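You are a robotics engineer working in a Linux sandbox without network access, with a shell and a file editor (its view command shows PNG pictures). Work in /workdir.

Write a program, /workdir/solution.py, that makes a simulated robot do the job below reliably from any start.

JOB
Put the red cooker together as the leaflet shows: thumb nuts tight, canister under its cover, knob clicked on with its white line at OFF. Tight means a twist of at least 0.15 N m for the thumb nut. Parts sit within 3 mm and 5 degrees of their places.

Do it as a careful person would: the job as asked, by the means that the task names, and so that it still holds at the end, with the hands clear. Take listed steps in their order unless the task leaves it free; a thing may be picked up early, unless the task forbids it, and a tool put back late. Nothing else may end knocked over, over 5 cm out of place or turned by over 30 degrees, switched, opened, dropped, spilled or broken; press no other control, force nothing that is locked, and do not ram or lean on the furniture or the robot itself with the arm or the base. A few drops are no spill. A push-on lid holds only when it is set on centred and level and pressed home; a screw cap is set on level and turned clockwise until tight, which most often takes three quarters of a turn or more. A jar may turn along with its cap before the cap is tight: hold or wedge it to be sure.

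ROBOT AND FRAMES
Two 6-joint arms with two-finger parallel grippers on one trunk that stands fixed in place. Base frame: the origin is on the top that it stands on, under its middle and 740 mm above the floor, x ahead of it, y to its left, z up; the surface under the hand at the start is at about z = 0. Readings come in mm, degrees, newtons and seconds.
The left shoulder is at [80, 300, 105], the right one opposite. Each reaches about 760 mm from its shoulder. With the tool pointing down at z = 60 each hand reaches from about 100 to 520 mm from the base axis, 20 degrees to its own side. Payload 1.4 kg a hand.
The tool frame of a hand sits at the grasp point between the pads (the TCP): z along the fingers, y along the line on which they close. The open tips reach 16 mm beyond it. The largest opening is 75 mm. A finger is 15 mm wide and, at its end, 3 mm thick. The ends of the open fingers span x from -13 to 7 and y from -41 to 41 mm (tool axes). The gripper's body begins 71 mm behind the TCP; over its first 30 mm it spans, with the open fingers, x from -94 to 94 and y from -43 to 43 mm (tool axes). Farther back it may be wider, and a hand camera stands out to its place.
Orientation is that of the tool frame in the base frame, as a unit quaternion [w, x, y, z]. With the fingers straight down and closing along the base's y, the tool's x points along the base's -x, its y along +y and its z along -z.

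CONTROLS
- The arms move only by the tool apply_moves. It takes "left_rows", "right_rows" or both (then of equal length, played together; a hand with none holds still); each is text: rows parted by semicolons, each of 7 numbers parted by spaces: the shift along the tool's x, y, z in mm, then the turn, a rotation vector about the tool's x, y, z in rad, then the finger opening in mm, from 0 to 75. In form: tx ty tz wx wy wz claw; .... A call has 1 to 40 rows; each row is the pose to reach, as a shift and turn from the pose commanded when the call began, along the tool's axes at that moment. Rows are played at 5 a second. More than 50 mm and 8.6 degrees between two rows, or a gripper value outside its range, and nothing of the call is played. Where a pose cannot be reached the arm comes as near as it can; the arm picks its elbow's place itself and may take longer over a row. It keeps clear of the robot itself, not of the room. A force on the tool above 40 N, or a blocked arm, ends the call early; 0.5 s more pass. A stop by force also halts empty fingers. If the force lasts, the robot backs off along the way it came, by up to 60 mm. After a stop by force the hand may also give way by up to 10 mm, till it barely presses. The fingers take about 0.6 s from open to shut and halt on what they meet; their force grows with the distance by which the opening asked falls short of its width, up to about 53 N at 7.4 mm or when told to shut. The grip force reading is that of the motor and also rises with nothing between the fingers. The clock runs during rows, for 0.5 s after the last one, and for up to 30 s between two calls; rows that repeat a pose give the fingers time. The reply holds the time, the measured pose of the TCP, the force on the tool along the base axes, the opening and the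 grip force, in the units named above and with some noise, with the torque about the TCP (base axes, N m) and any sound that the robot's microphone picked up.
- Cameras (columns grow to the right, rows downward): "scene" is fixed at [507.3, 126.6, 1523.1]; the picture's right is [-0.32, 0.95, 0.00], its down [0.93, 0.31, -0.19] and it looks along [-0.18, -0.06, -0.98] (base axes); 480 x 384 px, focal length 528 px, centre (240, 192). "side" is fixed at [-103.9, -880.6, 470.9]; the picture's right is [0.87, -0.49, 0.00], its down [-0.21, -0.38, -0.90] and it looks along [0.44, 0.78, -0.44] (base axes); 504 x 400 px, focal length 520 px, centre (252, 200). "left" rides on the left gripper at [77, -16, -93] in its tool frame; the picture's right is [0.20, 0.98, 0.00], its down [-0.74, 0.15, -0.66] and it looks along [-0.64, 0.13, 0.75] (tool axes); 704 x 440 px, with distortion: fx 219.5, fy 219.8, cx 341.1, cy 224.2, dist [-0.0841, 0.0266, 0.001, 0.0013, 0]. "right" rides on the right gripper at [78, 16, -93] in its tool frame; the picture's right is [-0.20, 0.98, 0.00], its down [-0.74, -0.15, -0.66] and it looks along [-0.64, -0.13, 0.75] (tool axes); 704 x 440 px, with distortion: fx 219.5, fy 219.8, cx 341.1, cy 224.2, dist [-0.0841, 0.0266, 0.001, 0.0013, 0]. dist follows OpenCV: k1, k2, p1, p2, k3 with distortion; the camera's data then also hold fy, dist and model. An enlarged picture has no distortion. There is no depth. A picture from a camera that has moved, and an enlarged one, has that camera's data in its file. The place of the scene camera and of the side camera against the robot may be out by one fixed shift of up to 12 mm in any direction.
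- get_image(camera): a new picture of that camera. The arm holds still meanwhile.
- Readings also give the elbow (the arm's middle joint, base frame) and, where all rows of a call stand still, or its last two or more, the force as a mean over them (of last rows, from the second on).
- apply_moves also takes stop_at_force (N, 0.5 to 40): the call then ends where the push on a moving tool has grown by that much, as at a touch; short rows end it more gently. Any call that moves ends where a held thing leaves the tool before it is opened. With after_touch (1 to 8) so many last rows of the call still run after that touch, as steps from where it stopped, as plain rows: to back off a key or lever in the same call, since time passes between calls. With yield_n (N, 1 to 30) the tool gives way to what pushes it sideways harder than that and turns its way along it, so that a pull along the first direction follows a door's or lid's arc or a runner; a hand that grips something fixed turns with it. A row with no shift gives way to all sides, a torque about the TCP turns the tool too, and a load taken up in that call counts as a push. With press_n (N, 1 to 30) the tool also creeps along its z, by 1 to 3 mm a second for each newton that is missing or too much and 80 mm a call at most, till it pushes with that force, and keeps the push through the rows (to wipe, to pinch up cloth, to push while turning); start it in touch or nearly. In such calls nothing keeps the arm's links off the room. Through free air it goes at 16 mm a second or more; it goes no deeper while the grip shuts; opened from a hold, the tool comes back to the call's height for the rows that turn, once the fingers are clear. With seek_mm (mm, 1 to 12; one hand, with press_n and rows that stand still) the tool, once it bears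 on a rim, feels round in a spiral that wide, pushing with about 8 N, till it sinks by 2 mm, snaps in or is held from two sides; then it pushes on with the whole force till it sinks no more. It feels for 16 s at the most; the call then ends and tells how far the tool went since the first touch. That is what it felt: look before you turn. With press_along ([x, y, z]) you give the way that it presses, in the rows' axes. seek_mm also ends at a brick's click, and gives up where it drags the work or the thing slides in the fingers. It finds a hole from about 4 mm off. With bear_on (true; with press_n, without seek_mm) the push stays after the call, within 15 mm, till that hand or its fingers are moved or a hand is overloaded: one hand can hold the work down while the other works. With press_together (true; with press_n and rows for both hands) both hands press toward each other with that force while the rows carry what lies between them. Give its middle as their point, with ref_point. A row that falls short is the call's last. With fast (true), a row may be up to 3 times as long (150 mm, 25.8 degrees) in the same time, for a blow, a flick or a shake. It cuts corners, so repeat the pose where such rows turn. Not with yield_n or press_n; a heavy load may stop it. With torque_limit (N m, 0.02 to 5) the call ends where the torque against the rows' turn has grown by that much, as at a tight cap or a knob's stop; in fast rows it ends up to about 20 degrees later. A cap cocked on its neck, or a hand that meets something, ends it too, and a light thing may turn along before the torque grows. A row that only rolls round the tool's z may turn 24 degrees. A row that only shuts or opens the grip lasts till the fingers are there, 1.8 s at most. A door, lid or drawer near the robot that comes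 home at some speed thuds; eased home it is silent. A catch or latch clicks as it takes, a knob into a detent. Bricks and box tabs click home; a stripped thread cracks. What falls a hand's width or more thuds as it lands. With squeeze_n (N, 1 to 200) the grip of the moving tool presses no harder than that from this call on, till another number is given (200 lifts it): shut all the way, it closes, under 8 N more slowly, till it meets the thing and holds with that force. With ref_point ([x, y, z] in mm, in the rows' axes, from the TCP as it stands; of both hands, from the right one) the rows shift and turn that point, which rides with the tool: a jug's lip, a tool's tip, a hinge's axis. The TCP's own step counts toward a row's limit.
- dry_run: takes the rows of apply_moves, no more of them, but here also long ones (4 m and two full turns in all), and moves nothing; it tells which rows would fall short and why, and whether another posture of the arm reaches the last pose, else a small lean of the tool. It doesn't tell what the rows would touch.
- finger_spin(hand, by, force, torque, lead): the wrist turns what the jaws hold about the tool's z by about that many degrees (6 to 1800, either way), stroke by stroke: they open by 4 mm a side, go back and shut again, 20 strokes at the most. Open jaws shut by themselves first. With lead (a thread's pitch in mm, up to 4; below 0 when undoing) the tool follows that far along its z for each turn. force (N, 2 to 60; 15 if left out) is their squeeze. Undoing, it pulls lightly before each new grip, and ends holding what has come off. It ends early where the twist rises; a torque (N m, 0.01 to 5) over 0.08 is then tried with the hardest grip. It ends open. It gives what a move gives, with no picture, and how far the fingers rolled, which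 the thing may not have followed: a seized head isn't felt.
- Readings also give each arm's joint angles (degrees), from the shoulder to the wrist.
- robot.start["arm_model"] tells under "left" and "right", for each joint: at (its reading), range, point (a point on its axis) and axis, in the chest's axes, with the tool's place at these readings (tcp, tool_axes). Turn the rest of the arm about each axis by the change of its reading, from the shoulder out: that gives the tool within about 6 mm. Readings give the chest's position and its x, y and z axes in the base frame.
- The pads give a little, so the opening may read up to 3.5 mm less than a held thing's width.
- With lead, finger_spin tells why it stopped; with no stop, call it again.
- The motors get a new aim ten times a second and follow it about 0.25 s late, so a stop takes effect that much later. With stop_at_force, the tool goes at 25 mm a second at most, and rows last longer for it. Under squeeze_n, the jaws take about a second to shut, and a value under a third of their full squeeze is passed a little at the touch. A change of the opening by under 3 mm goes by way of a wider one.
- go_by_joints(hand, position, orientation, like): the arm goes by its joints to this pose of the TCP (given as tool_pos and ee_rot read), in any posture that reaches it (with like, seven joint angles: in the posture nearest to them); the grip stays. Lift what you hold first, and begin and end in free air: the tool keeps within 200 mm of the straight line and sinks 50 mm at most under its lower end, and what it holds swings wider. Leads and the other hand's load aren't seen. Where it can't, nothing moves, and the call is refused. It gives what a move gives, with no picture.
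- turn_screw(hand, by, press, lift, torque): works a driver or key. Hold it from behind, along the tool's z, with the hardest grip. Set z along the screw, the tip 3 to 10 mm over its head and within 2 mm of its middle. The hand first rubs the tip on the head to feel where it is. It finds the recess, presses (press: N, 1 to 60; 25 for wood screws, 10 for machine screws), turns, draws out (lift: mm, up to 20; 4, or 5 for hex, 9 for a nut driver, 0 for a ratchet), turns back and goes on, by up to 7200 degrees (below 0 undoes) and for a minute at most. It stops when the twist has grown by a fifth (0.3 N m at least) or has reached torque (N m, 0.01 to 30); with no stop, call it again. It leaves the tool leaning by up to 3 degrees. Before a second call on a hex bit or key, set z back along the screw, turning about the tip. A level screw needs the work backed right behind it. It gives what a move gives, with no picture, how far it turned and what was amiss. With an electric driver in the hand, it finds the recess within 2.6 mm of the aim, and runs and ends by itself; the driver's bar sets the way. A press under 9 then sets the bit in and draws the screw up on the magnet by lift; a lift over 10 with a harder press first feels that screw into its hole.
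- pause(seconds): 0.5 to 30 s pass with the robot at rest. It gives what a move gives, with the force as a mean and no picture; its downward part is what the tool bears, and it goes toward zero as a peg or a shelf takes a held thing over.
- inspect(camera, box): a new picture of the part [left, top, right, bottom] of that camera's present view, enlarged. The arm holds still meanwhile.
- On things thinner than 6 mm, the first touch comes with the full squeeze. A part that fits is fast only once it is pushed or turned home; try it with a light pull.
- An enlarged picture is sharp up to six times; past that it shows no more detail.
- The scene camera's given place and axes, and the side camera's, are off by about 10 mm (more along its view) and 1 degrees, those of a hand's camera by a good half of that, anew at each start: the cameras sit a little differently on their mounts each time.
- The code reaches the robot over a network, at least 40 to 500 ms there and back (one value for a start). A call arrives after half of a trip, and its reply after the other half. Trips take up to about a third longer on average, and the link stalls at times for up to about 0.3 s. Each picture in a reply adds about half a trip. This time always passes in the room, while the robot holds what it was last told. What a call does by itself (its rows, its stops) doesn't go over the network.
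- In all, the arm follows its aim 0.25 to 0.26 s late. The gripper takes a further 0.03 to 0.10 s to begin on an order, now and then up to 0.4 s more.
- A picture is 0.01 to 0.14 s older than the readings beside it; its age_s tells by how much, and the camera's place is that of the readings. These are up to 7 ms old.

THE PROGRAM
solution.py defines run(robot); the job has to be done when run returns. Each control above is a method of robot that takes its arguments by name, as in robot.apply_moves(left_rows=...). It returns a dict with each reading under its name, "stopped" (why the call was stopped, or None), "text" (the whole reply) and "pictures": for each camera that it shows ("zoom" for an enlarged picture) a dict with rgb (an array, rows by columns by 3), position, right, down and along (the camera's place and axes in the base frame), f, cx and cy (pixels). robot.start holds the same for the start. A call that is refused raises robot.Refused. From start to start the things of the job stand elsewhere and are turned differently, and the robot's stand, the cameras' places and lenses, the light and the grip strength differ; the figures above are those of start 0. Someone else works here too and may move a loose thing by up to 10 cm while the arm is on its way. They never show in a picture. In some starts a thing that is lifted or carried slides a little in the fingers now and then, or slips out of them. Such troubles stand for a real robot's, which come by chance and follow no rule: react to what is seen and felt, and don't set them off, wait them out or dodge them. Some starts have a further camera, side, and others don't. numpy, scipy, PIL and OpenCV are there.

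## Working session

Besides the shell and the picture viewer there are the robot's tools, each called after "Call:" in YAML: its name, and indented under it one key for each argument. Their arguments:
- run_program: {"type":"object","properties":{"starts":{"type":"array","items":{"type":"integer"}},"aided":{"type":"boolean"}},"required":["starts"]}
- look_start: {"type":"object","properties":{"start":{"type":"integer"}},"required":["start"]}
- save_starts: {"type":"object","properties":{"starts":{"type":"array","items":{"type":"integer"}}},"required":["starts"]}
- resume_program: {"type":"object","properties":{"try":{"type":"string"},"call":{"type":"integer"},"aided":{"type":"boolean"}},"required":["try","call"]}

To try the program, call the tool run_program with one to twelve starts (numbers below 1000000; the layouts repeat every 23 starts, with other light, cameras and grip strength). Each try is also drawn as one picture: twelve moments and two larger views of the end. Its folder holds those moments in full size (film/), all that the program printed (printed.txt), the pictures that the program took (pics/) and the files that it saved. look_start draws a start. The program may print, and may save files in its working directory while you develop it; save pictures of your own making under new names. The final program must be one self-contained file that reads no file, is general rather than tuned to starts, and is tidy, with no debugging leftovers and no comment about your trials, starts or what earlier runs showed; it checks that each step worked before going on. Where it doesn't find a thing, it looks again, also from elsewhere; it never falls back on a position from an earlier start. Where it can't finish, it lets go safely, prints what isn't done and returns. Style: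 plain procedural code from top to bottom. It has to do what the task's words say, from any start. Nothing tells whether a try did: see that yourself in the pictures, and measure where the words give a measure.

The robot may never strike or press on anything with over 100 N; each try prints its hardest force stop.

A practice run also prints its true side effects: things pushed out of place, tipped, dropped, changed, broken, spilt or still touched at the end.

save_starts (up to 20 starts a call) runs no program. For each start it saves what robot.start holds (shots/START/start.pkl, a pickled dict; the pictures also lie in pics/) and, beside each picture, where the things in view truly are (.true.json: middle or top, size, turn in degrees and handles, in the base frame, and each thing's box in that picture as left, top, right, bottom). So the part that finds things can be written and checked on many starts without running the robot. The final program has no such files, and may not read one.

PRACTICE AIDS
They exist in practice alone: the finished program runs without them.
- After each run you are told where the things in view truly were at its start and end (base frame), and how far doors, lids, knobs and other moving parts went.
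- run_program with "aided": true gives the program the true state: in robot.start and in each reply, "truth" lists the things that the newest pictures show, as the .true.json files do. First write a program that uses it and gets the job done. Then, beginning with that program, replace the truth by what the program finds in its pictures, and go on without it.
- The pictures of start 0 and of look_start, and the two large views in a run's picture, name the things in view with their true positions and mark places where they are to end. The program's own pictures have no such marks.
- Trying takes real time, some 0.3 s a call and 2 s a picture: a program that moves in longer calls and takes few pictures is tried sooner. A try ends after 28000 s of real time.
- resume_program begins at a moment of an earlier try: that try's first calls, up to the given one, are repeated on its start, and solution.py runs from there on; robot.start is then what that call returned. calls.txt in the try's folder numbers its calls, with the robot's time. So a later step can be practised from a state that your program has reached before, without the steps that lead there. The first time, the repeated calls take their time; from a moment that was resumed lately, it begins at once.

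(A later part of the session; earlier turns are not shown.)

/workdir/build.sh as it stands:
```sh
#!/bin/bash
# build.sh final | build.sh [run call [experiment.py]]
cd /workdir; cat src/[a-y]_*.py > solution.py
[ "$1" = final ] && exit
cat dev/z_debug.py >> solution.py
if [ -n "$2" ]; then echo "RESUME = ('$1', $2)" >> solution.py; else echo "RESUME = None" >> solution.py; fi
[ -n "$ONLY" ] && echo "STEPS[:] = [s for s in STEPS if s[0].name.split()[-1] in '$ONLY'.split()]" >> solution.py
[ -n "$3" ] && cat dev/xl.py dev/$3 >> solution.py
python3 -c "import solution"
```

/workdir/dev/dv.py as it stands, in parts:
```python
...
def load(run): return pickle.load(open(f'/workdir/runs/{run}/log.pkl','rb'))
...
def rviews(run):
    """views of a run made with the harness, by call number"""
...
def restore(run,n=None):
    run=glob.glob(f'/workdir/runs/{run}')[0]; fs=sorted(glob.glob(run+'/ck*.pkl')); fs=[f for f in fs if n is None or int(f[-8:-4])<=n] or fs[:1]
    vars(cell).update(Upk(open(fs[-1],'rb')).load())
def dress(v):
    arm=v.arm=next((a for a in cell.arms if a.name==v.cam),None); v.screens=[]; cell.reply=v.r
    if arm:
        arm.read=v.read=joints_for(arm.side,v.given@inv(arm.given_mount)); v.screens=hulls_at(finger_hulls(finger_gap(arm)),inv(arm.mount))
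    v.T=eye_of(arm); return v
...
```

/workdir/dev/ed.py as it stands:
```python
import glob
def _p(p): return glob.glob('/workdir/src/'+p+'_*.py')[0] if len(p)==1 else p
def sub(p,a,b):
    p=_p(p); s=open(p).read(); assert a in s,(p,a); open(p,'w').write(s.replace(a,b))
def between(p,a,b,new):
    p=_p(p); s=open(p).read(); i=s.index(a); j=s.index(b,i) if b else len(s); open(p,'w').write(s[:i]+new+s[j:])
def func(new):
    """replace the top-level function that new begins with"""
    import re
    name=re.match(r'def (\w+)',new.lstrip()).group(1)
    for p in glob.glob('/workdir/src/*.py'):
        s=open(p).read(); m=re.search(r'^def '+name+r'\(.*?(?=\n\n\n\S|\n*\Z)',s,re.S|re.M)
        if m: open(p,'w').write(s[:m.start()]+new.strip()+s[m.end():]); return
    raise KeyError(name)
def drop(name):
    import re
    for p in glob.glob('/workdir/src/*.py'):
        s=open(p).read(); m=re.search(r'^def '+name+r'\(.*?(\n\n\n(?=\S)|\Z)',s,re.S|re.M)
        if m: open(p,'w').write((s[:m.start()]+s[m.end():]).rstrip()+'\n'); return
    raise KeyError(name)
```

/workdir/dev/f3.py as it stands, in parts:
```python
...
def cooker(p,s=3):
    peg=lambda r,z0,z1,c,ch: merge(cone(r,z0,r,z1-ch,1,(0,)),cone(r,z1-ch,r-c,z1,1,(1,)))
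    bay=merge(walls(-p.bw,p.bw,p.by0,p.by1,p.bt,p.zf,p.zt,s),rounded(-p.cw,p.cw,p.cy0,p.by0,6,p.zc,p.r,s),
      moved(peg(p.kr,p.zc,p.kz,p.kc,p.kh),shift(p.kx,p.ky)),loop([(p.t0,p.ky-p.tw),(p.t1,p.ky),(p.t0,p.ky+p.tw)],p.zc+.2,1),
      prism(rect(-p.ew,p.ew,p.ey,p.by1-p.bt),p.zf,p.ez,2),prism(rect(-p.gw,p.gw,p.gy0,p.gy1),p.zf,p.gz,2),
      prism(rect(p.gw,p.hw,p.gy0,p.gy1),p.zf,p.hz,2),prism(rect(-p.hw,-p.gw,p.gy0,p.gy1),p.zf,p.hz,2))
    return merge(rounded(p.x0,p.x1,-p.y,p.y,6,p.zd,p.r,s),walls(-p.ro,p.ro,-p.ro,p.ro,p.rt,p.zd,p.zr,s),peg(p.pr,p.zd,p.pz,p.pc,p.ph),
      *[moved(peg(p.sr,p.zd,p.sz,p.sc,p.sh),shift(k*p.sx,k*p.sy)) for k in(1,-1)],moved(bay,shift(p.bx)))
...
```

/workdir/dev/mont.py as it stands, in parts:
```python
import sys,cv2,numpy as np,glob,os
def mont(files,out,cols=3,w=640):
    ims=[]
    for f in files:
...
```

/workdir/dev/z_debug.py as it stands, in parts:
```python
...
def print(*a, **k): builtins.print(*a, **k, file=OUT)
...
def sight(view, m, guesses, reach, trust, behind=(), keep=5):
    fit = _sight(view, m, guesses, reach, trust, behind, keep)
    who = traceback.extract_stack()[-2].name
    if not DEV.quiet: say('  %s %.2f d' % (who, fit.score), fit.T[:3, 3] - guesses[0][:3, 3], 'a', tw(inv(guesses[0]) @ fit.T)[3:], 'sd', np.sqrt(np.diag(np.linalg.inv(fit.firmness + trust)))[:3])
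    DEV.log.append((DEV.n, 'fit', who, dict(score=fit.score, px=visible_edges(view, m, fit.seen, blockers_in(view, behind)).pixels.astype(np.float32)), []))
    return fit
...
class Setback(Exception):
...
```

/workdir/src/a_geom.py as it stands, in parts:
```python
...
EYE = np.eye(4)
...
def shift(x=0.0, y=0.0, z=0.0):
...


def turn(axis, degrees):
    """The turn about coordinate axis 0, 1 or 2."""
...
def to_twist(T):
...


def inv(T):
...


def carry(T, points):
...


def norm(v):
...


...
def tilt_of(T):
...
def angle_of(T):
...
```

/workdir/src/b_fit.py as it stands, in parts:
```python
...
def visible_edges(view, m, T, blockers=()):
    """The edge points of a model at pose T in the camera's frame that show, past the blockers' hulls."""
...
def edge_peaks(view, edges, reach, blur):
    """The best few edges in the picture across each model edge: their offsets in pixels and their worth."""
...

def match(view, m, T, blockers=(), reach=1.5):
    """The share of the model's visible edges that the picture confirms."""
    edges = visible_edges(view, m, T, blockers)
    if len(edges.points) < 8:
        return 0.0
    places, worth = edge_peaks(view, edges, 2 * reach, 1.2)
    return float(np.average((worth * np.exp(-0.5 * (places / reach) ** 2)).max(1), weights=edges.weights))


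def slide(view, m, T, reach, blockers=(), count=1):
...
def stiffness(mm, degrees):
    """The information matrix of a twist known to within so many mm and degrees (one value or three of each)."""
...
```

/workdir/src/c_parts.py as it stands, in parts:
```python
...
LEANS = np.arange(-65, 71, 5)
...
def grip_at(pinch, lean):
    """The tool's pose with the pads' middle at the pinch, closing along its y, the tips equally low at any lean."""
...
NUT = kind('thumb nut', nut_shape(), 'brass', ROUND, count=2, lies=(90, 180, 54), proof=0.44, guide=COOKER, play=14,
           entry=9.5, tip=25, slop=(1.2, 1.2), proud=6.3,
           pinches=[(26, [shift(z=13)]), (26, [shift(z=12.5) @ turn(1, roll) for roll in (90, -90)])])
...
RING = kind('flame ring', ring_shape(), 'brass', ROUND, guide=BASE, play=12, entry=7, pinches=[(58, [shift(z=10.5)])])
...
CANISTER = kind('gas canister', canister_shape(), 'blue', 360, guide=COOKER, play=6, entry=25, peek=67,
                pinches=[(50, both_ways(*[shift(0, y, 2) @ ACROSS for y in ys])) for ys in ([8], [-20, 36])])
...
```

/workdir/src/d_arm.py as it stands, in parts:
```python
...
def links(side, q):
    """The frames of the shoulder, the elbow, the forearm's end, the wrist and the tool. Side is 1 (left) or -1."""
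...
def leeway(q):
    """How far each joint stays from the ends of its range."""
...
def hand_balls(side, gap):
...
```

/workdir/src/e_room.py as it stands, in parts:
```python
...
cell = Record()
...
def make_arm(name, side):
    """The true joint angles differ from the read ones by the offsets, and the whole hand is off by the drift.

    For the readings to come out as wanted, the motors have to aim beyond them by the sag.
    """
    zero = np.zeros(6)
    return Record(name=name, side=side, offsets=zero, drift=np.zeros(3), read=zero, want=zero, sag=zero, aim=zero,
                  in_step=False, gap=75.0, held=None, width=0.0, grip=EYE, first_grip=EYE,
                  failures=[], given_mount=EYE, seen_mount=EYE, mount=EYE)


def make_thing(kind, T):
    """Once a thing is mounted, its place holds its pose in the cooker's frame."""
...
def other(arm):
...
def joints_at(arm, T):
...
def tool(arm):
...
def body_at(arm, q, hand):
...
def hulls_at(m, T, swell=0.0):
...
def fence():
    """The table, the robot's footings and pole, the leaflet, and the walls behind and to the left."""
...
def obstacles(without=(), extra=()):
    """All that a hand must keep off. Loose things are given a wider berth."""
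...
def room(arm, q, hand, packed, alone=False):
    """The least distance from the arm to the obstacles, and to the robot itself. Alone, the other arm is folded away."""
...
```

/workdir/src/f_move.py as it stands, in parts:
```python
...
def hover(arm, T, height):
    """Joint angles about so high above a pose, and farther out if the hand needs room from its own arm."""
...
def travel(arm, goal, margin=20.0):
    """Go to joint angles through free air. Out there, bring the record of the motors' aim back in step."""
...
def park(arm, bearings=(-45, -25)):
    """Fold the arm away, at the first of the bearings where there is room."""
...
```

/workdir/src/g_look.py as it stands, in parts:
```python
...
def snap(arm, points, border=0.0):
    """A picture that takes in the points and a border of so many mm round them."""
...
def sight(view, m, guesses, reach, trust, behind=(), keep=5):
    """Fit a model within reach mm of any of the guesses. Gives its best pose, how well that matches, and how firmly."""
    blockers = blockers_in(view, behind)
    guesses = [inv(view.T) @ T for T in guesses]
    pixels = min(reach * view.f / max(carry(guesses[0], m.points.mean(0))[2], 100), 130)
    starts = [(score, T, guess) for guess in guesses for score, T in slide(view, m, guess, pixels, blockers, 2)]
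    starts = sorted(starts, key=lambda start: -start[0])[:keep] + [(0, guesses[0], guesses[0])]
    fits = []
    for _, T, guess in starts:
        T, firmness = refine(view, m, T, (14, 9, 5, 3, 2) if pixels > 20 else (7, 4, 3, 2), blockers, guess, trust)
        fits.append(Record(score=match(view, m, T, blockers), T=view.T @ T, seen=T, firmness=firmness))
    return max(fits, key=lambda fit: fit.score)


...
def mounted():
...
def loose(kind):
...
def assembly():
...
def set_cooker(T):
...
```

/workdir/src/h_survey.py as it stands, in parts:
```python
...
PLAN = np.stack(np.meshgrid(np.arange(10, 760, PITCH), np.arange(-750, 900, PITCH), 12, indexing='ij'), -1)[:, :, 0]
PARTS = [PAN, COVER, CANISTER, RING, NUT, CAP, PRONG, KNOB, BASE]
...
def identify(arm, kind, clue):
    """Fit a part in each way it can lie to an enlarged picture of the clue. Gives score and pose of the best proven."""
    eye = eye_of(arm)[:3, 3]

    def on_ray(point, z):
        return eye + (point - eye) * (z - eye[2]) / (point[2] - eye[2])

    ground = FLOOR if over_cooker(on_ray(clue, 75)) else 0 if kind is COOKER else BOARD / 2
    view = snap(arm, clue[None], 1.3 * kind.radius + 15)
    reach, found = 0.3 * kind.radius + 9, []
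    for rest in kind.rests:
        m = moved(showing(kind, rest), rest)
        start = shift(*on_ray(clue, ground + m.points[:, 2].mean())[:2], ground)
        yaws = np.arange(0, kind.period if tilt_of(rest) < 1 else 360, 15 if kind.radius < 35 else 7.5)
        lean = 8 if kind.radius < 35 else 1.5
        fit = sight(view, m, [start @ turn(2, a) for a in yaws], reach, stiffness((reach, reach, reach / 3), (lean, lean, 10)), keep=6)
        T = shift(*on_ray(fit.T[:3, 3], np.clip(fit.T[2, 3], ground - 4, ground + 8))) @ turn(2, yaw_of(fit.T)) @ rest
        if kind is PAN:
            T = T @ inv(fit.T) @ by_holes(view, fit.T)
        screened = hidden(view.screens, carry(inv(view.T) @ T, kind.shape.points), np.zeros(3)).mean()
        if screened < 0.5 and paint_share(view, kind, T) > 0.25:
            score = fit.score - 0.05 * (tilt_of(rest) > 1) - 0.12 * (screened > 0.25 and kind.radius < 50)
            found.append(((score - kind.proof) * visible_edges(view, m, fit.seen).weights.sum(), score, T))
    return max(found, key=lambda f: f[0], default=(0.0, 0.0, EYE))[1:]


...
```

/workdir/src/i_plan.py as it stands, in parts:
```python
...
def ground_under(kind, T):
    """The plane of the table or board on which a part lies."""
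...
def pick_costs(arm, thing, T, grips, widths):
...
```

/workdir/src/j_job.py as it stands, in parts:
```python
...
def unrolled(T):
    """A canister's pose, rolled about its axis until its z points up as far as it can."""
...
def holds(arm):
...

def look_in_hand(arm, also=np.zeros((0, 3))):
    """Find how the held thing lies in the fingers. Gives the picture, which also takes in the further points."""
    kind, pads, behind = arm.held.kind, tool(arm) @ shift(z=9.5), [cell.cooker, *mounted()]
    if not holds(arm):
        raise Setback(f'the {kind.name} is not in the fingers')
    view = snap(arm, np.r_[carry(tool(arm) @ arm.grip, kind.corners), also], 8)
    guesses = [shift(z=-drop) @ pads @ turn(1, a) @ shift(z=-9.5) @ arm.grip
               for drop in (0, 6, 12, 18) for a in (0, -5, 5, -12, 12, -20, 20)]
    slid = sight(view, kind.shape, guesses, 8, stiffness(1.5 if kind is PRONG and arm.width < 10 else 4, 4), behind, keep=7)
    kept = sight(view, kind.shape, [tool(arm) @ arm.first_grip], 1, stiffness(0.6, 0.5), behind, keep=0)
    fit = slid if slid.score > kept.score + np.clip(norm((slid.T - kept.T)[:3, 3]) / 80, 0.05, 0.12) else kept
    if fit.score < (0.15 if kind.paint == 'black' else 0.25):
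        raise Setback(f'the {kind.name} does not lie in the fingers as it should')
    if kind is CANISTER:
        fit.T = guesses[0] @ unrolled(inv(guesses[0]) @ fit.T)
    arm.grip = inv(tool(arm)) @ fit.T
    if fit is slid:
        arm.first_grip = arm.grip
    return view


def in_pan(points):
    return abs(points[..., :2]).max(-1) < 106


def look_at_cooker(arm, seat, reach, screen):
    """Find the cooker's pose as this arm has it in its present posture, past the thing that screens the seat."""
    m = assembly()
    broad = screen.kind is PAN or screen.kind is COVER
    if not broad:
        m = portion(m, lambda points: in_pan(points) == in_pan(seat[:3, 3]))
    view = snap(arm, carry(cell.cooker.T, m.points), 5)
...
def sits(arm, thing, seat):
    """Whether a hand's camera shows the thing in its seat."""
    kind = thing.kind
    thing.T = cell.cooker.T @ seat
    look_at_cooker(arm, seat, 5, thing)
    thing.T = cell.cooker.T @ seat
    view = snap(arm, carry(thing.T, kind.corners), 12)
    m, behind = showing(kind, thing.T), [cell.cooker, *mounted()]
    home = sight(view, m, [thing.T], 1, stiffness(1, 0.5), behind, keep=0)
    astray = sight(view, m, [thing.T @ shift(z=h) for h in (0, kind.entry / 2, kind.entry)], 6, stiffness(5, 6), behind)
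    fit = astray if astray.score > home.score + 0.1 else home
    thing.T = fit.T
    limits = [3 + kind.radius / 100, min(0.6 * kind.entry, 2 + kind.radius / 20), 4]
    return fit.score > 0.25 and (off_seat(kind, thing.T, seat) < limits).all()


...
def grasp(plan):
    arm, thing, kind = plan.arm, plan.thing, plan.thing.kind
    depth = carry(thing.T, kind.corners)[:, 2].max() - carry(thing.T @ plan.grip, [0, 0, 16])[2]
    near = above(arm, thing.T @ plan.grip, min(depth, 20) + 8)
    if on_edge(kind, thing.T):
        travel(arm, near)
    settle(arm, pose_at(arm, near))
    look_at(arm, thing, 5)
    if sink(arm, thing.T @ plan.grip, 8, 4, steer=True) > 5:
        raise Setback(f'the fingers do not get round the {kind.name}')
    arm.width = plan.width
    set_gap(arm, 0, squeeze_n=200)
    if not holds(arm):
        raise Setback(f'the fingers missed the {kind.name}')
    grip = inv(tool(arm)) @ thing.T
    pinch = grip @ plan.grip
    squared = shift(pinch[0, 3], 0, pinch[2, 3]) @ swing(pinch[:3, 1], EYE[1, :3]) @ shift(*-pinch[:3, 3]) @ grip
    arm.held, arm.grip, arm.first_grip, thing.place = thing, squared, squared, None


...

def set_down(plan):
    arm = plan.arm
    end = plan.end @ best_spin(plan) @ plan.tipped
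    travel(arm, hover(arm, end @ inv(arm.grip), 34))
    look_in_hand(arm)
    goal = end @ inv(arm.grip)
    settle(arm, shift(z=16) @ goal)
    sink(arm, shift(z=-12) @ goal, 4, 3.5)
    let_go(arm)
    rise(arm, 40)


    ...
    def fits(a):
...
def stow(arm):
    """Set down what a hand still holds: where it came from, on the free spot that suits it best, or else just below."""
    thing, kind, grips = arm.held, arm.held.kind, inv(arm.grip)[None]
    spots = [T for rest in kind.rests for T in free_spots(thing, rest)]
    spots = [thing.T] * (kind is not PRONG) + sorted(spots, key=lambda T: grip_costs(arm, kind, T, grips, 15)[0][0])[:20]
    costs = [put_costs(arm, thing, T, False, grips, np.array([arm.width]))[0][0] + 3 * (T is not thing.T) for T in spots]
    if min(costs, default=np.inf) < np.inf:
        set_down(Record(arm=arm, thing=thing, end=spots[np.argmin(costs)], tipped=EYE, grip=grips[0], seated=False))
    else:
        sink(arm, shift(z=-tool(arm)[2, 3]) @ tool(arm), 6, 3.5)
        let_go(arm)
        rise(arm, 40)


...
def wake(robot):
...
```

View /workdir/tmp/a.png

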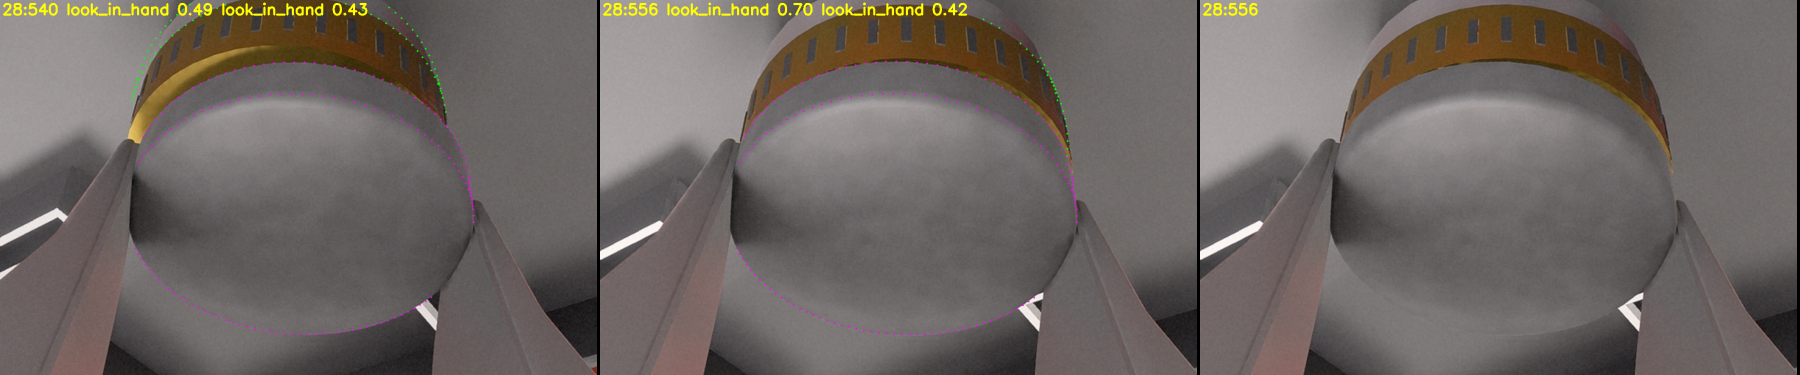

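```bash
cd /workdir/dev && cat > e2.py <<'E'
from ed import *
func('''
def look_in_hand(arm, also=np.zeros((0, 3))):
    """Find how the held thing lies in the fingers. Gives the picture, which also takes in the further points.

    The farther it would have slid or swung, the more clearly the picture has to say so.
    """
    kind, pads, behind = arm.held.kind, tool(arm) @ shift(z=9.5), [cell.cooker, *mounted()]
    if not holds(arm):
        raise Setback(f'the {kind.name} is not in the fingers')
    was, pinched = tool(arm) @ arm.steady_grip, tool(arm) @ arm.first_grip
    view = snap(arm, np.r_[carry(was, kind.corners), also], 10)
    depth = 16 - carry(arm.first_grip, kind.corners)[:, 2].min()
    sunk = [shift(z=-drop) @ pinched for drop in np.arange(0, np.clip(depth - 1, 1, 21), 5)]
    swung = [pads @ turn(1, a) @ inv(pads) @ was for a in (0, -5, 5, -12, 12)]
    kept = sight(view, kind.shape, [was], 1, stiffness(0.6, 0.5), behind, keep=0)

    def credit(fit):
        mm, degrees = norm(carry(fit.T, kind.middle) - carry(was, kind.middle)), angle_of(inv(was) @ fit.T)
        doubt = 0.04 + min(mm / 150, 0.08) + min(degrees / 80, 0.2)
        return fit.score if fit is kept else fit.score * min(fit.length / (0.9 * kept.length + 1), 1) - doubt

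    fit = max(kept, sight(view, kind.shape, [was] + sunk, 8, stiffness(3, 1.5), behind),
              sight(view, kind.shape, swung, 8, stiffness(3, 4), behind), key=credit)
    if fit.score < (0.15 if kind.paint == 'black' else 0.25):
        arm.grip = arm.steady_grip = arm.first_grip
        raise Setback(f'the {kind.name} does not lie in the fingers as it should')
    arm.grip = inv(tool(arm)) @ (was @ unrolled(inv(was) @ fit.T) if kind is CANISTER else fit.T)
    if fit is not kept:
        arm.steady_grip = arm.grip
    return view
''')
func('''
def match(view, m, T, blockers=(), reach=1.5):
    """The share of the model's visible edges that the picture confirms, and their length."""
    edges = visible_edges(view, m, T, blockers)
    if len(edges.points) < 8:
        return 0.0, 0.0
    places, worth = edge_peaks(view, edges, 2 * reach, 1.2)
    return np.average((worth * np.exp(-0.5 * (places / reach) ** 2)).max(1), weights=edges.weights, returned=True)
''')
sub('g','''        fits.append(Record(score=match(view, m, T, blockers), T=view.T @ T, seen=T, firmness=firmness))''',
'''        score, length = match(view, m, T, blockers)
        fits.append(Record(score=score, length=length, T=view.T @ T, seen=T, firmness=firmness))''')
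sub('h','visible_edges(view, m, fit.seen).weights.sum()','fit.length')
sub('e','grip=EYE, first_grip=EYE,','grip=EYE, steady_grip=EYE, first_grip=EYE,')
sub('j','''    arm.held, arm.grip, arm.first_grip, thing.place = thing, squared, squared, None''','''    arm.grip = arm.steady_grip = arm.first_grip = squared
    arm.held, thing.place = thing, None''')
sub('j','''    travel(arm, hover(arm, end @ inv(arm.grip), 34))
    look_in_hand(arm)''','''    travel(arm, hover(arm, end @ inv(arm.grip), 34))
    if by_sight:
        look_in_hand(arm)''')
sub('j','def set_down(plan):','def set_down(plan, by_sight=True):')
sub('j','grip=grips[0], seated=False))','grip=grips[0], seated=False), False)')
sub('j','fit = astray if astray.score > home.score + 0.1 else home','fit = astray if astray.score * min(astray.length / (home.length + 1), 1) > home.score + 0.1 else home')
sub('z_debug.py',"dict(score=fit.score, px=","dict(score=fit.score, seen=fit.seen, px=")
E
PYTHONPATH=. python3 e2.py; cat > p3.py <<'E'
# replay of look_in_hand over logged runs
from dv import *
import re
G=look_in_hand.__globals__
for d in sorted(glob.glob('/workdir/runs/'+sys.argv[1])):
    run=os.path.basename(d); L,V=rviews(run); txt=open(d+'/dev.txt').read()
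    grabs=[int(m) for m in re.findall(r'\[(\d+)\]\s+gap 0 ->',txt)]
    plans={int(m[0]):m[1:] for m in re.findall(r'\[(\d+)\] PLAN (\w+ \w+) (left|right) .*? lean (\S+) w (\S+)',txt)}
    for g,g2 in zip(grabs,grabs[1:]+[1e9]):
        ns=[n for n in V if g<n<g2 and 'look_in_hand' in V[n].who][:7]
        if not ns: continue
        p=max(k for k in plans if k<g); name,side,lean,w=plans[p]; restore(run,p)
        arm=cell.arms[side=='right']; kind=next(k for k in PARTS if k.name==name)
        v=dress(V[ns[0]]); px=[e for e in L if e[0]==ns[0] and e[1]=='fit' and e[2]=='look_in_hand'][-1][3]['px']
        c=[inv(x) for x,y in zip(kind.grips,kind.widths) if abs(y-float(w))<1 and abs(np.degrees(np.arcsin(-x[2,0]))-float(lean))<2]
        if not c or not len(px): continue
        def dist(x):
            q=visible_edges(v,kind.shape,inv(arm.mount)@x,v.screens).pixels; return norm(px[:,None]-q).min(1).mean() if len(q) else 1e9
        x=min(c,key=dist)
        if not (run=='022_start2' and g==264): x=inv(tool(arm))@sight(v,kind.shape,[tool(arm)@x],4,stiffness(2,1.5)).T
        arm.grip=arm.steady_grip=arm.first_grip=x; arm.held=make_thing(kind,EYE); arm.width=float(w); out=''
        for n in ns:
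            if n-1 in V and 'look_at_cooker' in V[n-1].who:
                u=dress(V[n-1]); set_cooker(sight(u,assembly(),[cell.cooker.T],10,stiffness(5,.7),[arm.held],keep=1).T)
            v=dress(V[n]); G['snap']=lambda *a: v; s=arm.steady_grip
            try: look_in_hand(arm)
            except Setback as e: out+=' FAIL%d'%n; continue
            out+='.' if s is arm.steady_grip else ' [%d %s %.0fd]'%(n,(carry(arm.grip,kind.middle)-carry(x,kind.middle)).round(1).tolist(),angle_of(inv(x)@arm.grip))
            v.slopes={}
        if out.strip('.'): print(run[2:],g,name,w,out,flush=True)
    for v in V.values(): v.slopes={}
E
(timeout 560 python3 p3.py '02[012]_start*' > ../tmp/s1.txt 2>&1 & timeout 560 python3 p3.py '023_start*' > ../tmp/s2.txt 2>&1; wait; cut -c1-220 ../tmp/s1.txt ../tmp/s2.txt)
```

```text
0_start0 182 drip pan 2 ..... [216 [0.5, 1.9, -6.7] 4d] [221 [-0.1, -0.1, -1.0] 2d]
0_start0 593 burner base 56 .. [603 [-2.5, -0.0, 0.2] 0d].
0_start12 364 thumb nut 26 . [372 [1.0, 0.2, 0.4] 12d]
0_start2 296 drip pan 2 . [301 [0.7, -0.0, 4.2] 3d]..
0_start20 563 pot prong 5.8 ... [584 [-2.0, -0.3, 2.7] 1d]
0_start3 217 drip pan 2 . [227 [0.4, 0.1, 6.0] 5d]
0_start3 309 thumb nut 26 . [315 [1.5, 0.1, 4.6] 1d]..
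0_start3 647 pot prong 5.8  FAIL649 [653 [1.2, -2.8, 13.2] 4d]
0_start3 704 pot prong 5.8 . [709 [-2.0, -1.5, 2.8] 16d].
0_start3 833 pot prong 5.8 . [838 [7.3, 0.3, 18.1] 4d]..
0_start3 914 pot prong 5.8 . [919 [1.9, 0.5, 4.9] 1d]..
0_start3 983 pot prong 5.8 . [988 [2.4, -0.4, 5.2] 1d].
0_start5 787 pot prong 5.8 ... [804 [-3.7, -0.3, 1.9] 7d]...
0_start5 982 pot prong 5.8 .... [1006 [1.0, -1.0, 0.0] 9d]..
0_start6 155 thumb nut 26  FAIL157 FAIL160 FAIL165 FAIL173
0_start6 569 burner cap 58 ... [587 [0.6, -0.4, -0.6] 2d]
0_start7 715 burner base 56 . [720 [-3.6, -0.1, 1.0] 0d]..
0_start7 1028 pot prong 5.8 ..... [1060 [-1.7, -8.4, 0.8] 7d].
0_start8 758 pot prong 5.8  [760 [-2.8, -1.7, 2.7] 15d]...
0_start8 937 pot prong 5.8  [939 [0.3, -1.8, 3.3] 17d]......
0_start8 1196 pot prong 5.8 .. [1206 [3.1, 0.7, -2.0] 1d]....
1_start0 218 canister cover 11.6 ..... [248 [0.3, 0.1, -0.3] 3d].
2_start12 158 pot prong 56.0 .. [167 [0.1, 0.1, 1.0] 3d].
2_start13 199 pot prong 5.9 ..... [232 [3.2, 0.6, -0.2] 1d].
2_start2 264 pot prong 5.9  [266 [5.4, 0.4, 21.7] 1d]. [274 [9.0, -0.1, 19.7] 6d] [280 [11.6, -1.5, 18.7] 10d]
2_start2 305 pot prong 56.0 .. [315 [-0.5, -0.4, 0.6] 4d]...
2_start6 125 drip pan 2 ... [148 [-0.0, 0.0, -3.0] 4d]. [161 [-0.3, 0.1, -7.2] 5d] [165 [0.3, -0.0, -2.3] 4d]
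2_start6 191 pot prong 56.0 .. [200 [0.3, 0.1, 1.0] 3d].
2_start6 225 pot prong 5.9 ... [243 [-0.9, 0.1, -3.7] 1d]..
3_start23 558 pot prong 56.0 .. [567 [0.1, 0.1, 0.8] 4d]...
3_start23 752 pot prong 5.9 ... [772 [-0.9, 0.1, 0.3] 1d]
3_start23 1599 pot prong 56.0 ... [1619 [-1.2, -7.4, 13.7] 3d] [1625 [-2.9, -11.1, 12.8] 7d]..
3_start25 561 pot prong 56.0 . [566 [0.9, -0.5, 3.8] 5d] [571 [-0.4, -0.6, 4.1] 2d].
3_start25 874 pot prong 56.0 ... [891 [0.5, 0.2, 0.6] 10d] [897 [2.7, -0.1, -1.8] 10d]..
3_start25 1153 pot prong 56.0 . [1158 [-0.1, 0.1, 2.4] 2d] [1163 [1.0, 0.1, 1.2] 1d] [1177 [-3.6, -1.6, -3.5] 14d] [1181 [6.1, -0.4, -4.9] 17d].
3_start28 290 thumb nut 26  FAIL292 FAIL295 FAIL298 FAIL309 FAIL314 FAIL323
3_start37 125 drip pan 2 .. [135 [1.2, 0.2, 2.4] 4d].
```

```bash
cd /workdir/dev && sed -i 's|min(degrees / 80, 0.2)|min(degrees / 40, 0.2)|' ../src/j_job.py && cat > p4.py <<'E'
from dv import *
restore('023_start32',205)
th=loose(NUT)[0]; arm=cell.arms[1]; print(th.T[:3,3],tilt_of(th.T),arm.offsets,arm.drift,cell.middle,cell.foot)
for k in range(len(LEANS)):
    P=th.T@NUT.spins@NUT.grips[k]; q=joints_at(arm,np.stack([P,shift(z=12)@P])); lw=leeway(q).min(0); i=(lw-[0,0,6,0,0,2]).min(1).argmax()
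    packed=obstacles(without=[th],extra=hulls_at(NUT.shape,th.T)+[ground_under(NUT,th.T)])
    if LEANS[k]>=20: print(LEANS[k],q[0,i],lw[i].min().round(1),np.round(room(arm,q[0,i],hand_balls(-1,49),packed,True),1),pick_costs(arm,th,th.T,NUT.grips[k:k+1],NUT.widths[k:k+1])[0])
E
python3 p4.py; cd ..; grep -n "out of reach\|leant" runs/023_start37/dev.txt | cut -c1-330 | head -8; grep "PLAN flame" runs/023_start37/dev.txt | cut -c1-150; python3 - <<'E'
import pickle
L=pickle.load(open('/workdir/runs/023_start37/log.pkl','rb'))
for e in L:
    if e[0] in (408,410,422,424,466,475) and 'left_tool_pos' in e[3]:
        r=e[3]; h='left' if 'left_rows' in e[2] else 'right'; print(e[0],r[h+'_tool_pos'],r[h+'_joint angles'],r['text'].split('\n')[0][:600])
E
```

```text
[ 692.5  -369.22    3.92] 0.0 [ 0.4  -0.03  0.39 -3.99  1.43 -4.72] [-14.58   4.34   3.97] -81.01221605635038 530.0
20 [ -7.09  74.89 -30.8  119.67  86.29  -1.57] -46.5 [55.5  5.9] [inf]
25 [ -7.26  74.76 -19.58 103.61  85.68  -1.5 ] -35.2 [47.4 40.1] [inf]
30 [-7.44 74.83 -8.77 87.76 85.06 -1.38] -24.4 [ 3.4 89.5] [inf]
35 [-7.62 75.11  1.56 72.18 84.44 -1.2 ] -13.9 [ -4.8 140.3] [inf]
40 [-7.8  75.63 11.33 56.91 83.83 -0.96] -4.1 [ -0.2 188.2] [inf]
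45 [-7.98 62.34 42.18 34.36 83.22 -0.66] 25.4 [ -4.9 208.1] [inf]
50 [-8.17 56.41 56.55 20.93 82.63 -0.29] 40.9 [ -6.2 214.2] [inf]
55 [-8.35 52.8  66.81  9.28 82.07  0.14] 51.6 [-13.2 217.9] [inf]
60 [-8.52 50.59 74.89 -1.61 81.55  0.64] 60.0 [-25.1 219.9] [inf]
65 [ -8.68  49.48  81.44 -12.06  81.07   1.2 ] 66.8 [-37.  220.5] [inf]
70 [ -4.33  49.49  86.34 -21.85  98.97   8.55] 66.1 [-48.8 220.3] [inf]
394:[410] !! apply_moves None left hand out of reach, approached as far as the arm can: row 2 (row 2: the arm would meet the robot's body; short by 12.0 mm and 0.0 degrees)
406:[424] !! apply_moves None left hand out of reach, approached as far as the arm can: row 2 (row 2: the arm would meet the robot's body; short by 9.0 mm and 0.0 degrees)
418:[438] !! apply_moves None left hand out of reach, approached as far as the arm can: row 1 (row 1: the arm would meet the robot's body; short by 4.0 mm and 0.0 degrees)
430:[452] !! apply_moves None left hand out of reach, approached as far as the arm can: row 1 (row 1: the arm would meet the robot's body; short by 6.0 mm and 0.0 degrees)
442:[466] !! apply_moves None right hand out of reach, approached as far as the arm can: row 3 (row 3: the arm would meet the robot's body; short by 7.0 mm and 0.0 degrees)
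446:[469] !! apply_moves None right hand out of reach, approached as far as the arm can: row 5 (row 5: the arm would meet the other arm; short by 3.0 mm and 0.0 degrees)
452:[475] !! apply_moves None right hand out of reach, approached as far as the arm can: row 30 (row 30: the arm would meet the other arm; short by 6.0 mm and 1.0 degrees) / the left upper arm leant on something, up to 10 N
455:[476] !! pause None the left upper arm leant on something, up to 10 N
[407] PLAN flame ring left cost 1.3 from [ 35.26 164.45   4.94] tilt 0 to [361.03  74.42  81.  ] seated True lean -10 w 58 t=1148 cpu=195
[421] PLAN flame ring left cost 4.0 from [ 32.64 166.11   1.51] tilt 0 to [361.03  74.42  81.  ] seated True lean -20 w 58 t=1182 cpu=207
[435] PLAN flame ring left cost 4.7 from [ 35.38 165.09   2.39] tilt 0 to [361.03  74.42  81.  ] seated True lean -25 w 58 t=1219 cpu=219
[449] PLAN flame ring left cost 4.2 from [ 32.65 166.44   2.27] tilt 0 to [361.03  74.42  81.  ] seated True lean 0 w 58 t=1254 cpu=230
[463] PLAN flame ring right cost 5.5 from [ 33.71 165.39   1.36] tilt 0 to [130.   117.07   4.  ] seated False lean 40 w 58 t=1286 cpu=242
[474] PLAN flame ring right cost 4.1 from [ 37.7  171.26   3.72] tilt 1 to [361.03  74.42  81.  ] seated True lean -20 w 58 t=1318 cpu=256
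[483] PLAN flame ring left cost 4.7 from [ 37.7  171.26   3.72] tilt 1 to [361.03  74.42  81.  ] seated True lean -20 w 58 t=1347 cpu=267
[497] PLAN flame ring left cost 6.9 from [ 35.52 164.58   2.51] tilt 0 to [361.03  74.42  81.  ] seated True lean -5 w 58 t=1384 cpu=283
[511] PLAN flame ring left cost 8.1 from [ 32.72 165.3    1.41] tilt 0 to [361.03  74.42  81.  ] seated True lean -25 w 58 t=1420 cpu=298
[525] PLAN flame ring right cost 8.4 from [ 35.49 164.82   2.68] tilt 0 to [130.   117.07   4.  ] seated False lean 40 w 58 t=1456 cpu=311
[536] PLAN flame ring left cost 5.2 from [ 37.51 171.25   3.84] tilt 1 to [361.03  74.42  81.  ] seated True lean -20 w 58 t=1491 cpu=324
408 [37.7, 169.4, 82.6] [81.3, -14.5, 0.0, 129.8, 74.2, 84.0, 34.0] time_s: 821.0
410 [37.4, 169.5, 77.8] [81.3, -14.4, 0.0, 130.8, 73.0, 83.9, 34.1] time_s: 822.6
422 [38.7, 173.8, 81.1] [121.4, -6.1, 0.0, 127.7, 77.4, 99.4, -28.0] time_s: 859.1
424 [39.0, 173.7, 74.6] [121.3, -5.6, 0.0, 128.8, 75.8, 99.3, -28.2] time_s: 860.8
466 [24.2, 153.6, 69.9] [88.3, 17.6, 0.0, 104.0, 20.1, 67.7, -20.4] time_s: 970.5
475 [42.6, 168.3, 93.4] [78.8, 36.5, 0.0, 71.3, 66.2, 65.7, 97.4] time_s: 1003.3
```

```bash
cd /workdir/dev && cat xl.py; cat > x30.py <<'E'
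def experiment():
    import re
    th = loose(RING)[0]; th.T = shift(33, 166, 0)
    arm = cell.arms[0]; arm.gap = 75
    park(other(arm))
    travel(arm, joints_at(arm, shift(37, 169, 130) @ turn(2, -90) @ turn(1, 180)))
    back = inv(links(arm.side, arm.aim)[-1])
    packed = obstacles(without=[th], extra=[ground_under(RING, th.T)])
    for lean in (-30, -20, -10, 0, 10, 20):
        for a in range(0, 360, 15):
            P = th.T @ turn(2, a) @ grip_at(shift(z=10.5), lean)
            qs = joints_at(arm, np.array([shift(z=h) @ P for h in (110, 60, 30, 0)]))
            if leeway(qs[-1]).min() < 1: continue
            text = '; '.join(' '.join(f'{v:.5f}' for v in (*to_twist(back @ links(arm.side, q)[-1]), 70)) for q in qs)
            r = cell.robot.r.dry_run(left_rows=text)
            print(lean, a, qs[-1].round(), np.round(room(arm, qs[-1], hand_balls(1, 70), packed, True)), r['text'].replace('the arm would meet', '').replace('\n', ' ')[:330])
E
cd .. && ./build.sh 023_start37 407 x30.py && cd dev && cat > p5.py <<'E'
from dv import *
restore('023_start32',205)
th=loose(NUT)[0]; arm=cell.arms[1]
planes,firsts=packed=obstacles(without=[th],extra=hulls_at(NUT.shape,th.T)+[ground_under(NUT,th.T)])
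print(len(firsts),len(fence()))
for lean in (40,45,50):
  for a in (-30,-15,0,15,30):
    P=shift(*th.T[:3,3])@turn(2,a)@grip_at(shift(z=13),lean); q=joints_at(arm,P); balls=np.concatenate(body_at(arm,q,hand_balls(-1,49))[1:])
    D=np.maximum.reduceat(planes[:,:3]@balls[:,:3].T+planes[:,3:],firsts)-balls[:,3]
    print(lean,a,q,[(int(h),round(D[h].min(),1),balls[D[h].argmin()].round().tolist()) for h in np.argsort(D.min(1))[:2]])
E
python3 p5.py
```

```text
def inner():
    return merge(pegs_shape(), model(hulls=COOKER.shape.hulls), *[moved(t.kind.shape, t.place) for t in mounted()])
def look2(arm, seat, reach):
    view = snap(arm, carry(cell.cooker.T, PAN.corners + [0, 0, 60]), 5)
    fit = sight(view, moved(inner(), inv(seat)), [cell.cooker.T @ seat @ shift(z=h) for h in (0, -reach / 2, reach / 2)], reach, stiffness(reach, 1), [arm.held] if arm.held else [])
    set_cooker(fit.T @ inv(seat))
    view = snap(arm, np.r_[carry(cell.cooker.T @ seat, NUT.corners), carry(tool(arm) @ arm.grip, NUT.corners)], 4)
    f2 = sight(view, NUT.shape, [tool(arm) @ arm.grip], 3, stiffness(3, 3))
    arm.grip = inv(tool(arm)) @ f2.T
    f3 = sight(view, moved(inner(), inv(seat)), [cell.cooker.T @ seat], 1, stiffness(0.7, 0.1), [arm.held] if arm.held else [], keep=0)
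    say('   nut in seat', tw(inv(fit.T) @ f2.T), 'local', tw(inv(f3.T) @ f2.T)[:3], 'grip', carry(arm.grip, [0, 0, 13]))
def state(arm, seat, tag):
    r = cell.reply
    say(tag, tw(inv(cell.cooker.T @ seat) @ tool(arm) @ arm.grip), 'F', r[arm.name + '_force'], 'M', r[arm.name + '_moment'], 'lag', arm.aim - arm.read, 'gap', finger_gap(arm))
def tru():
    say('TRUE', [(t['centre'], t['yaw'], t['tilt']) + tuple(v for k, v in t.items() if k not in ('name', 'centre', 'yaw', 'tilt', 'size', 'foot_top_z')) for t in DEV.truth if t['name'] == 'thumb nut' and t['centre'][2] > 50])
def ck():
    b = io.BytesIO(); Pk(b).dump(vars(cell)); open('ck%04d.pkl' % DEV.n, 'wb').write(b.getvalue()); say('CK')
76 9
40 -30 [ -3.7   75.65   6.73  64.4  105.36  25.79] [(6, np.float64(-17.4), [650.0, -314.0, 102.0, 15.0]), (52, np.float64(11.2), [562.0, -287.0, 73.0, 25.0])]
40 -15 [-5.69 75.63 11.06 57.35 94.8  12.19] [(6, np.float64(-15.5), [560.0, -319.0, 58.0, 25.0]), (52, np.float64(9.3), [560.0, -319.0, 58.0, 25.0])]
40 0 [-7.8  75.63 11.33 56.91 83.82 -0.96] [(6, np.float64(-0.2), [642.0, -331.0, 85.0, 15.0]), (51, np.float64(8.5), [552.0, -352.0, 57.0, 25.0])]
40 15 [ -9.82  75.65   7.55  63.05  73.16 -14.45] [(6, np.float64(-5.1), [692.0, -324.0, 151.0, 13.0]), (14, np.float64(11.3), [678.0, -392.0, 34.0, 2.0])]
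40 30 [-11.55  75.7   -0.37  76.01  63.55 -29.08] [(6, np.float64(-6.9), [645.0, -318.0, 167.0, 12.0]), (14, np.float64(37.3), [654.0, -383.0, 62.0, 2.0])]
45 -30 [ -3.07  68.94  28.66  44.41 107.52  24.8 ] [(6, np.float64(-46.0), [583.0, -288.0, 38.0, 25.0]), (16, np.float64(8.5), [679.0, -391.0, 13.0, 2.0])]
45 -15 [-5.45 62.65 41.55 34.87 95.59 11.79] [(6, np.float64(-22.3), [566.0, -319.0, 38.0, 25.0]), (48, np.float64(7.2), [566.0, -319.0, 38.0, 25.0])]
45 0 [-7.98 62.34 42.18 34.36 83.22 -0.66] [(48, np.float64(-4.9), [557.0, -353.0, 38.0, 25.0]), (49, np.float64(-0.2), [557.0, -353.0, 38.0, 25.0])]
45 15 [-10.4   67.41  31.8   42.24  71.19 -13.53] [(48, np.float64(-4.8), [558.0, -389.0, 38.0, 25.0]), (49, np.float64(0.2), [558.0, -389.0, 38.0, 25.0])]
45 30 [-12.46  76.42   7.52  63.1   60.3  -27.82] [(6, np.float64(-4.8), [673.0, -324.0, 154.0, 13.0]), (14, np.float64(10.1), [685.0, -388.0, 35.0, 2.0])]
50 -30 [ -2.45  60.58  47.91  28.67 109.62  23.56] [(6, np.float64(-50.7), [582.0, -287.0, 26.0, 25.0]), (16, np.float64(-1.2), [582.0, -287.0, 26.0, 25.0])]
50 -15 [-5.21 56.63 56.08 21.36 96.36 11.31] [(6, np.float64(-22.6), [565.0, -318.0, 26.0, 25.0]), (16, np.float64(-1.2), [565.0, -318.0, 26.0, 25.0])]
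50 0 [-8.17 56.41 56.55 20.93 82.63 -0.29] [(48, np.float64(-6.2), [556.0, -353.0, 26.0, 25.0]), (49, np.float64(-1.2), [556.0, -353.0, 26.0, 25.0])]
50 15 [-10.98  59.77  49.6   27.2   69.26 -12.38] [(48, np.float64(-5.8), [557.0, -389.0, 26.0, 25.0]), (16, np.float64(-1.2), [557.0, -389.0, 26.0, 25.0])]
50 30 [-13.35  70.75  26.96  44.82  57.11 -26.17] [(16, np.float64(-1.2), [566.0, -424.0, 26.0, 25.0]), (0, np.float64(3.7), [566.0, -424.0, 26.0, 25.0])]
```

View /workdir/runs/023_start37/film.png

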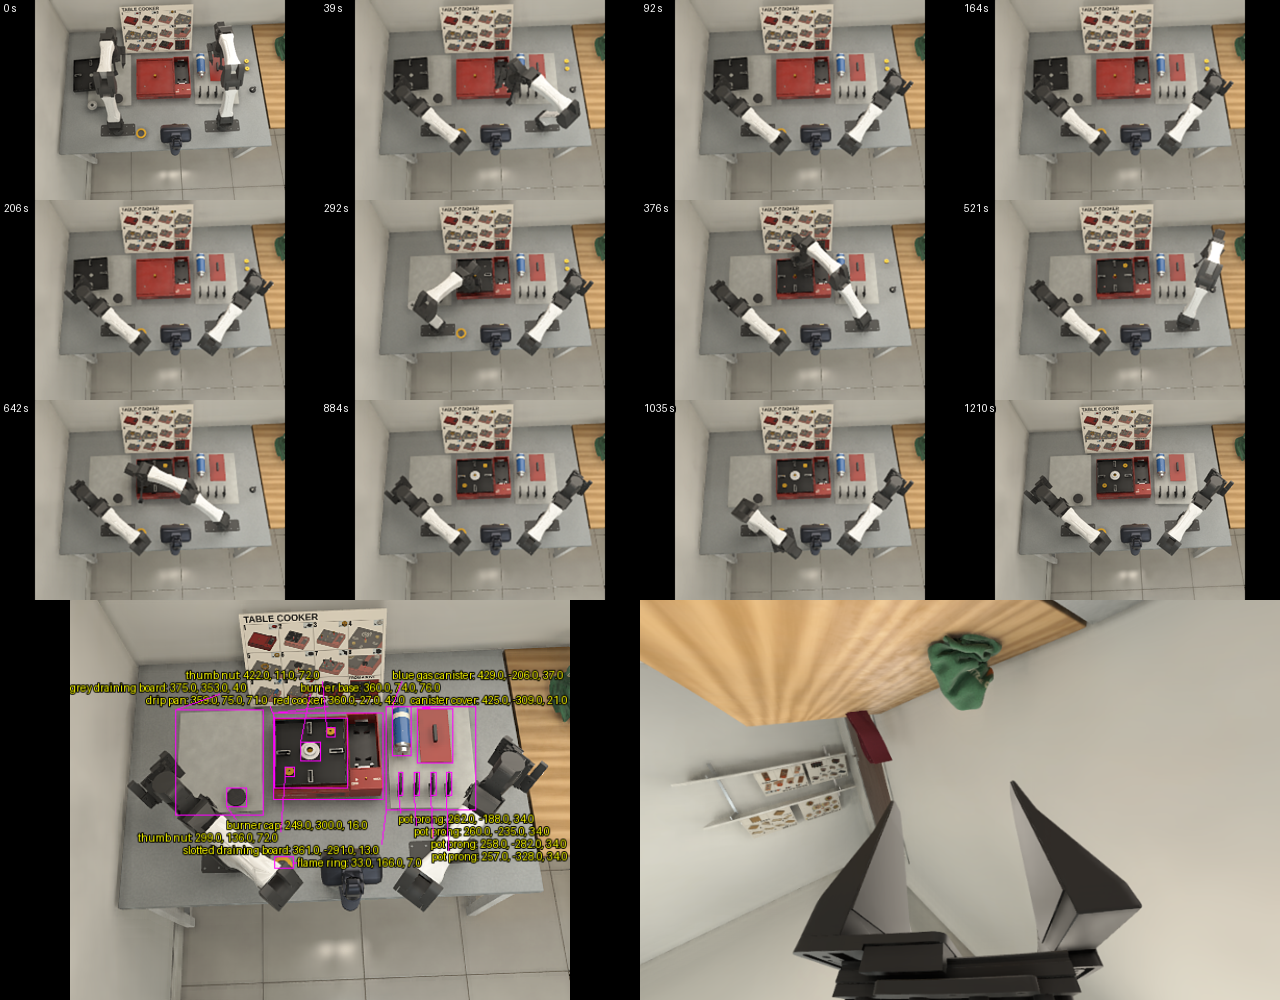

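```bash
cd /workdir && cat > dev/x31.py <<'E'
def _run(robot):
    import re
    wake(robot)
    for arm in cell.arms: park(arm, [0])
    arm = cell.arms[0]; arm.gap = 75
    park(other(arm))
    travel(arm, joints_at(arm, shift(120, 150, 170) @ turn(2, -60) @ turn(1, 180)))
    back = inv(links(arm.side, arm.aim)[-1]); R = []
    def probe(P, gap):
        qs = joints_at(arm, np.array([shift(z=h) @ P for h in (140, 90, 60, 30, 0)]))
        if leeway(qs[-1]).min() < 1: return
        text = '; '.join(' '.join(f'{v:.5f}' for v in (*to_twist(back @ links(arm.side, q)[-1]), gap)) for q in qs)
        try: t = cell.robot.r.dry_run(left_rows=text)['text']
        except cell.robot.Refused as e: t = str(e)
        R.append((P, gap, qs[-1], t))
    for lean in (-45, -30, -15, 0, 15, 30):
        for a in range(0, 360, 20):
            probe(shift(33, 166) @ turn(2, a) @ grip_at(shift(z=10.5), lean), 70)
    for x in range(0, 181, 30):
        for y in range(110, 231, 20):
            for gap in (70, 10):
                probe(shift(x, y) @ turn(2, np.degrees(np.arctan2(y - 300, x - 60))) @ grip_at(shift(z=10.5), 0), gap)
    pickle.dump(R, open('probe.pkl', 'wb'))
E
./build.sh "" "" x31.py
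```

```text
(no output)
```

Call:
run_program:
  starts: [14]
  aided: true

```text
start 14: the program ran to its end; ended at 74 s after 178 calls; force stops 0; side effects: none; picture: runs/024_start14/film.png
truly, at the start (base frame, mm): red cooker middle [360.0, 27.0, 42.0], turned -91.0 degrees; drip pan middle [413.0, 469.0, 19.0], turned 93.0 degrees; burner base middle [209.0, 449.0, 21.0], turned 110.0 degrees; flame ring middle [33.0, 166.0, 7.0], turned -14.0 degrees; burner cap middle [249.0, 300.0, 16.0], turned 81.0 degrees; pot prong middle [262.0, -188.0, 34.0], turned 178.0 degrees; pot prong middle [260.0, -235.0, 34.0], turned 178.0 degrees; pot prong middle [258.0, -282.0, 34.0], turned 178.0 degrees; pot prong middle [257.0, -328.0, 34.0], turned 178.0 degrees; blue gas canister middle [429.0, -206.0, 37.0], turned -92.0 degrees; canister cover middle [425.0, -309.0, 21.0], turned -92.0 degrees; thumb nut middle [409.0, -491.0, 9.0], turned 41.0 degrees; thumb nut middle [460.0, -495.0, 9.0], turned -170.0 degrees; control knob middle [273.0, -508.0, 13.0], turned -52.0 degrees; slotted draining board middle [361.0, -291.0, 13.0], turned -92.0 degrees; grey draining board middle [375.0, 353.0, 4.0], turned -90.0 degrees
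truly, at the end (base frame, mm): red cooker middle [360.0, 27.0, 42.0], turned -91.0 degrees; drip pan middle [413.0, 469.0, 19.0], turned 93.0 degrees; burner base middle [209.0, 449.0, 21.0], turned 110.0 degrees; flame ring middle [33.0, 166.0, 7.0], turned -14.0 degrees; burner cap middle [249.0, 300.0, 16.0], turned 81.0 degrees; pot prong middle [262.0, -188.0, 34.0], turned 178.0 degrees; pot prong middle [260.0, -235.0, 34.0], turned 178.0 degrees; pot prong middle [258.0, -282.0, 34.0], turned 178.0 degrees; pot prong middle [257.0, -328.0, 34.0], turned 178.0 degrees; blue gas canister middle [429.0, -206.0, 37.0], turned -92.0 degrees; canister cover middle [425.0, -309.0, 21.0], turned -92.0 degrees; thumb nut middle [409.0, -491.0, 9.0], turned 41.0 degrees; thumb nut middle [460.0, -495.0, 9.0], turned -170.0 degrees; control knob middle [273.0, -508.0, 13.0], turned -52.0 degrees; slotted draining board middle [361.0, -291.0, 13.0], turned -92.0 degrees; grey draining board middle [375.0, 353.0, 4.0], turned -90.0 degrees
```

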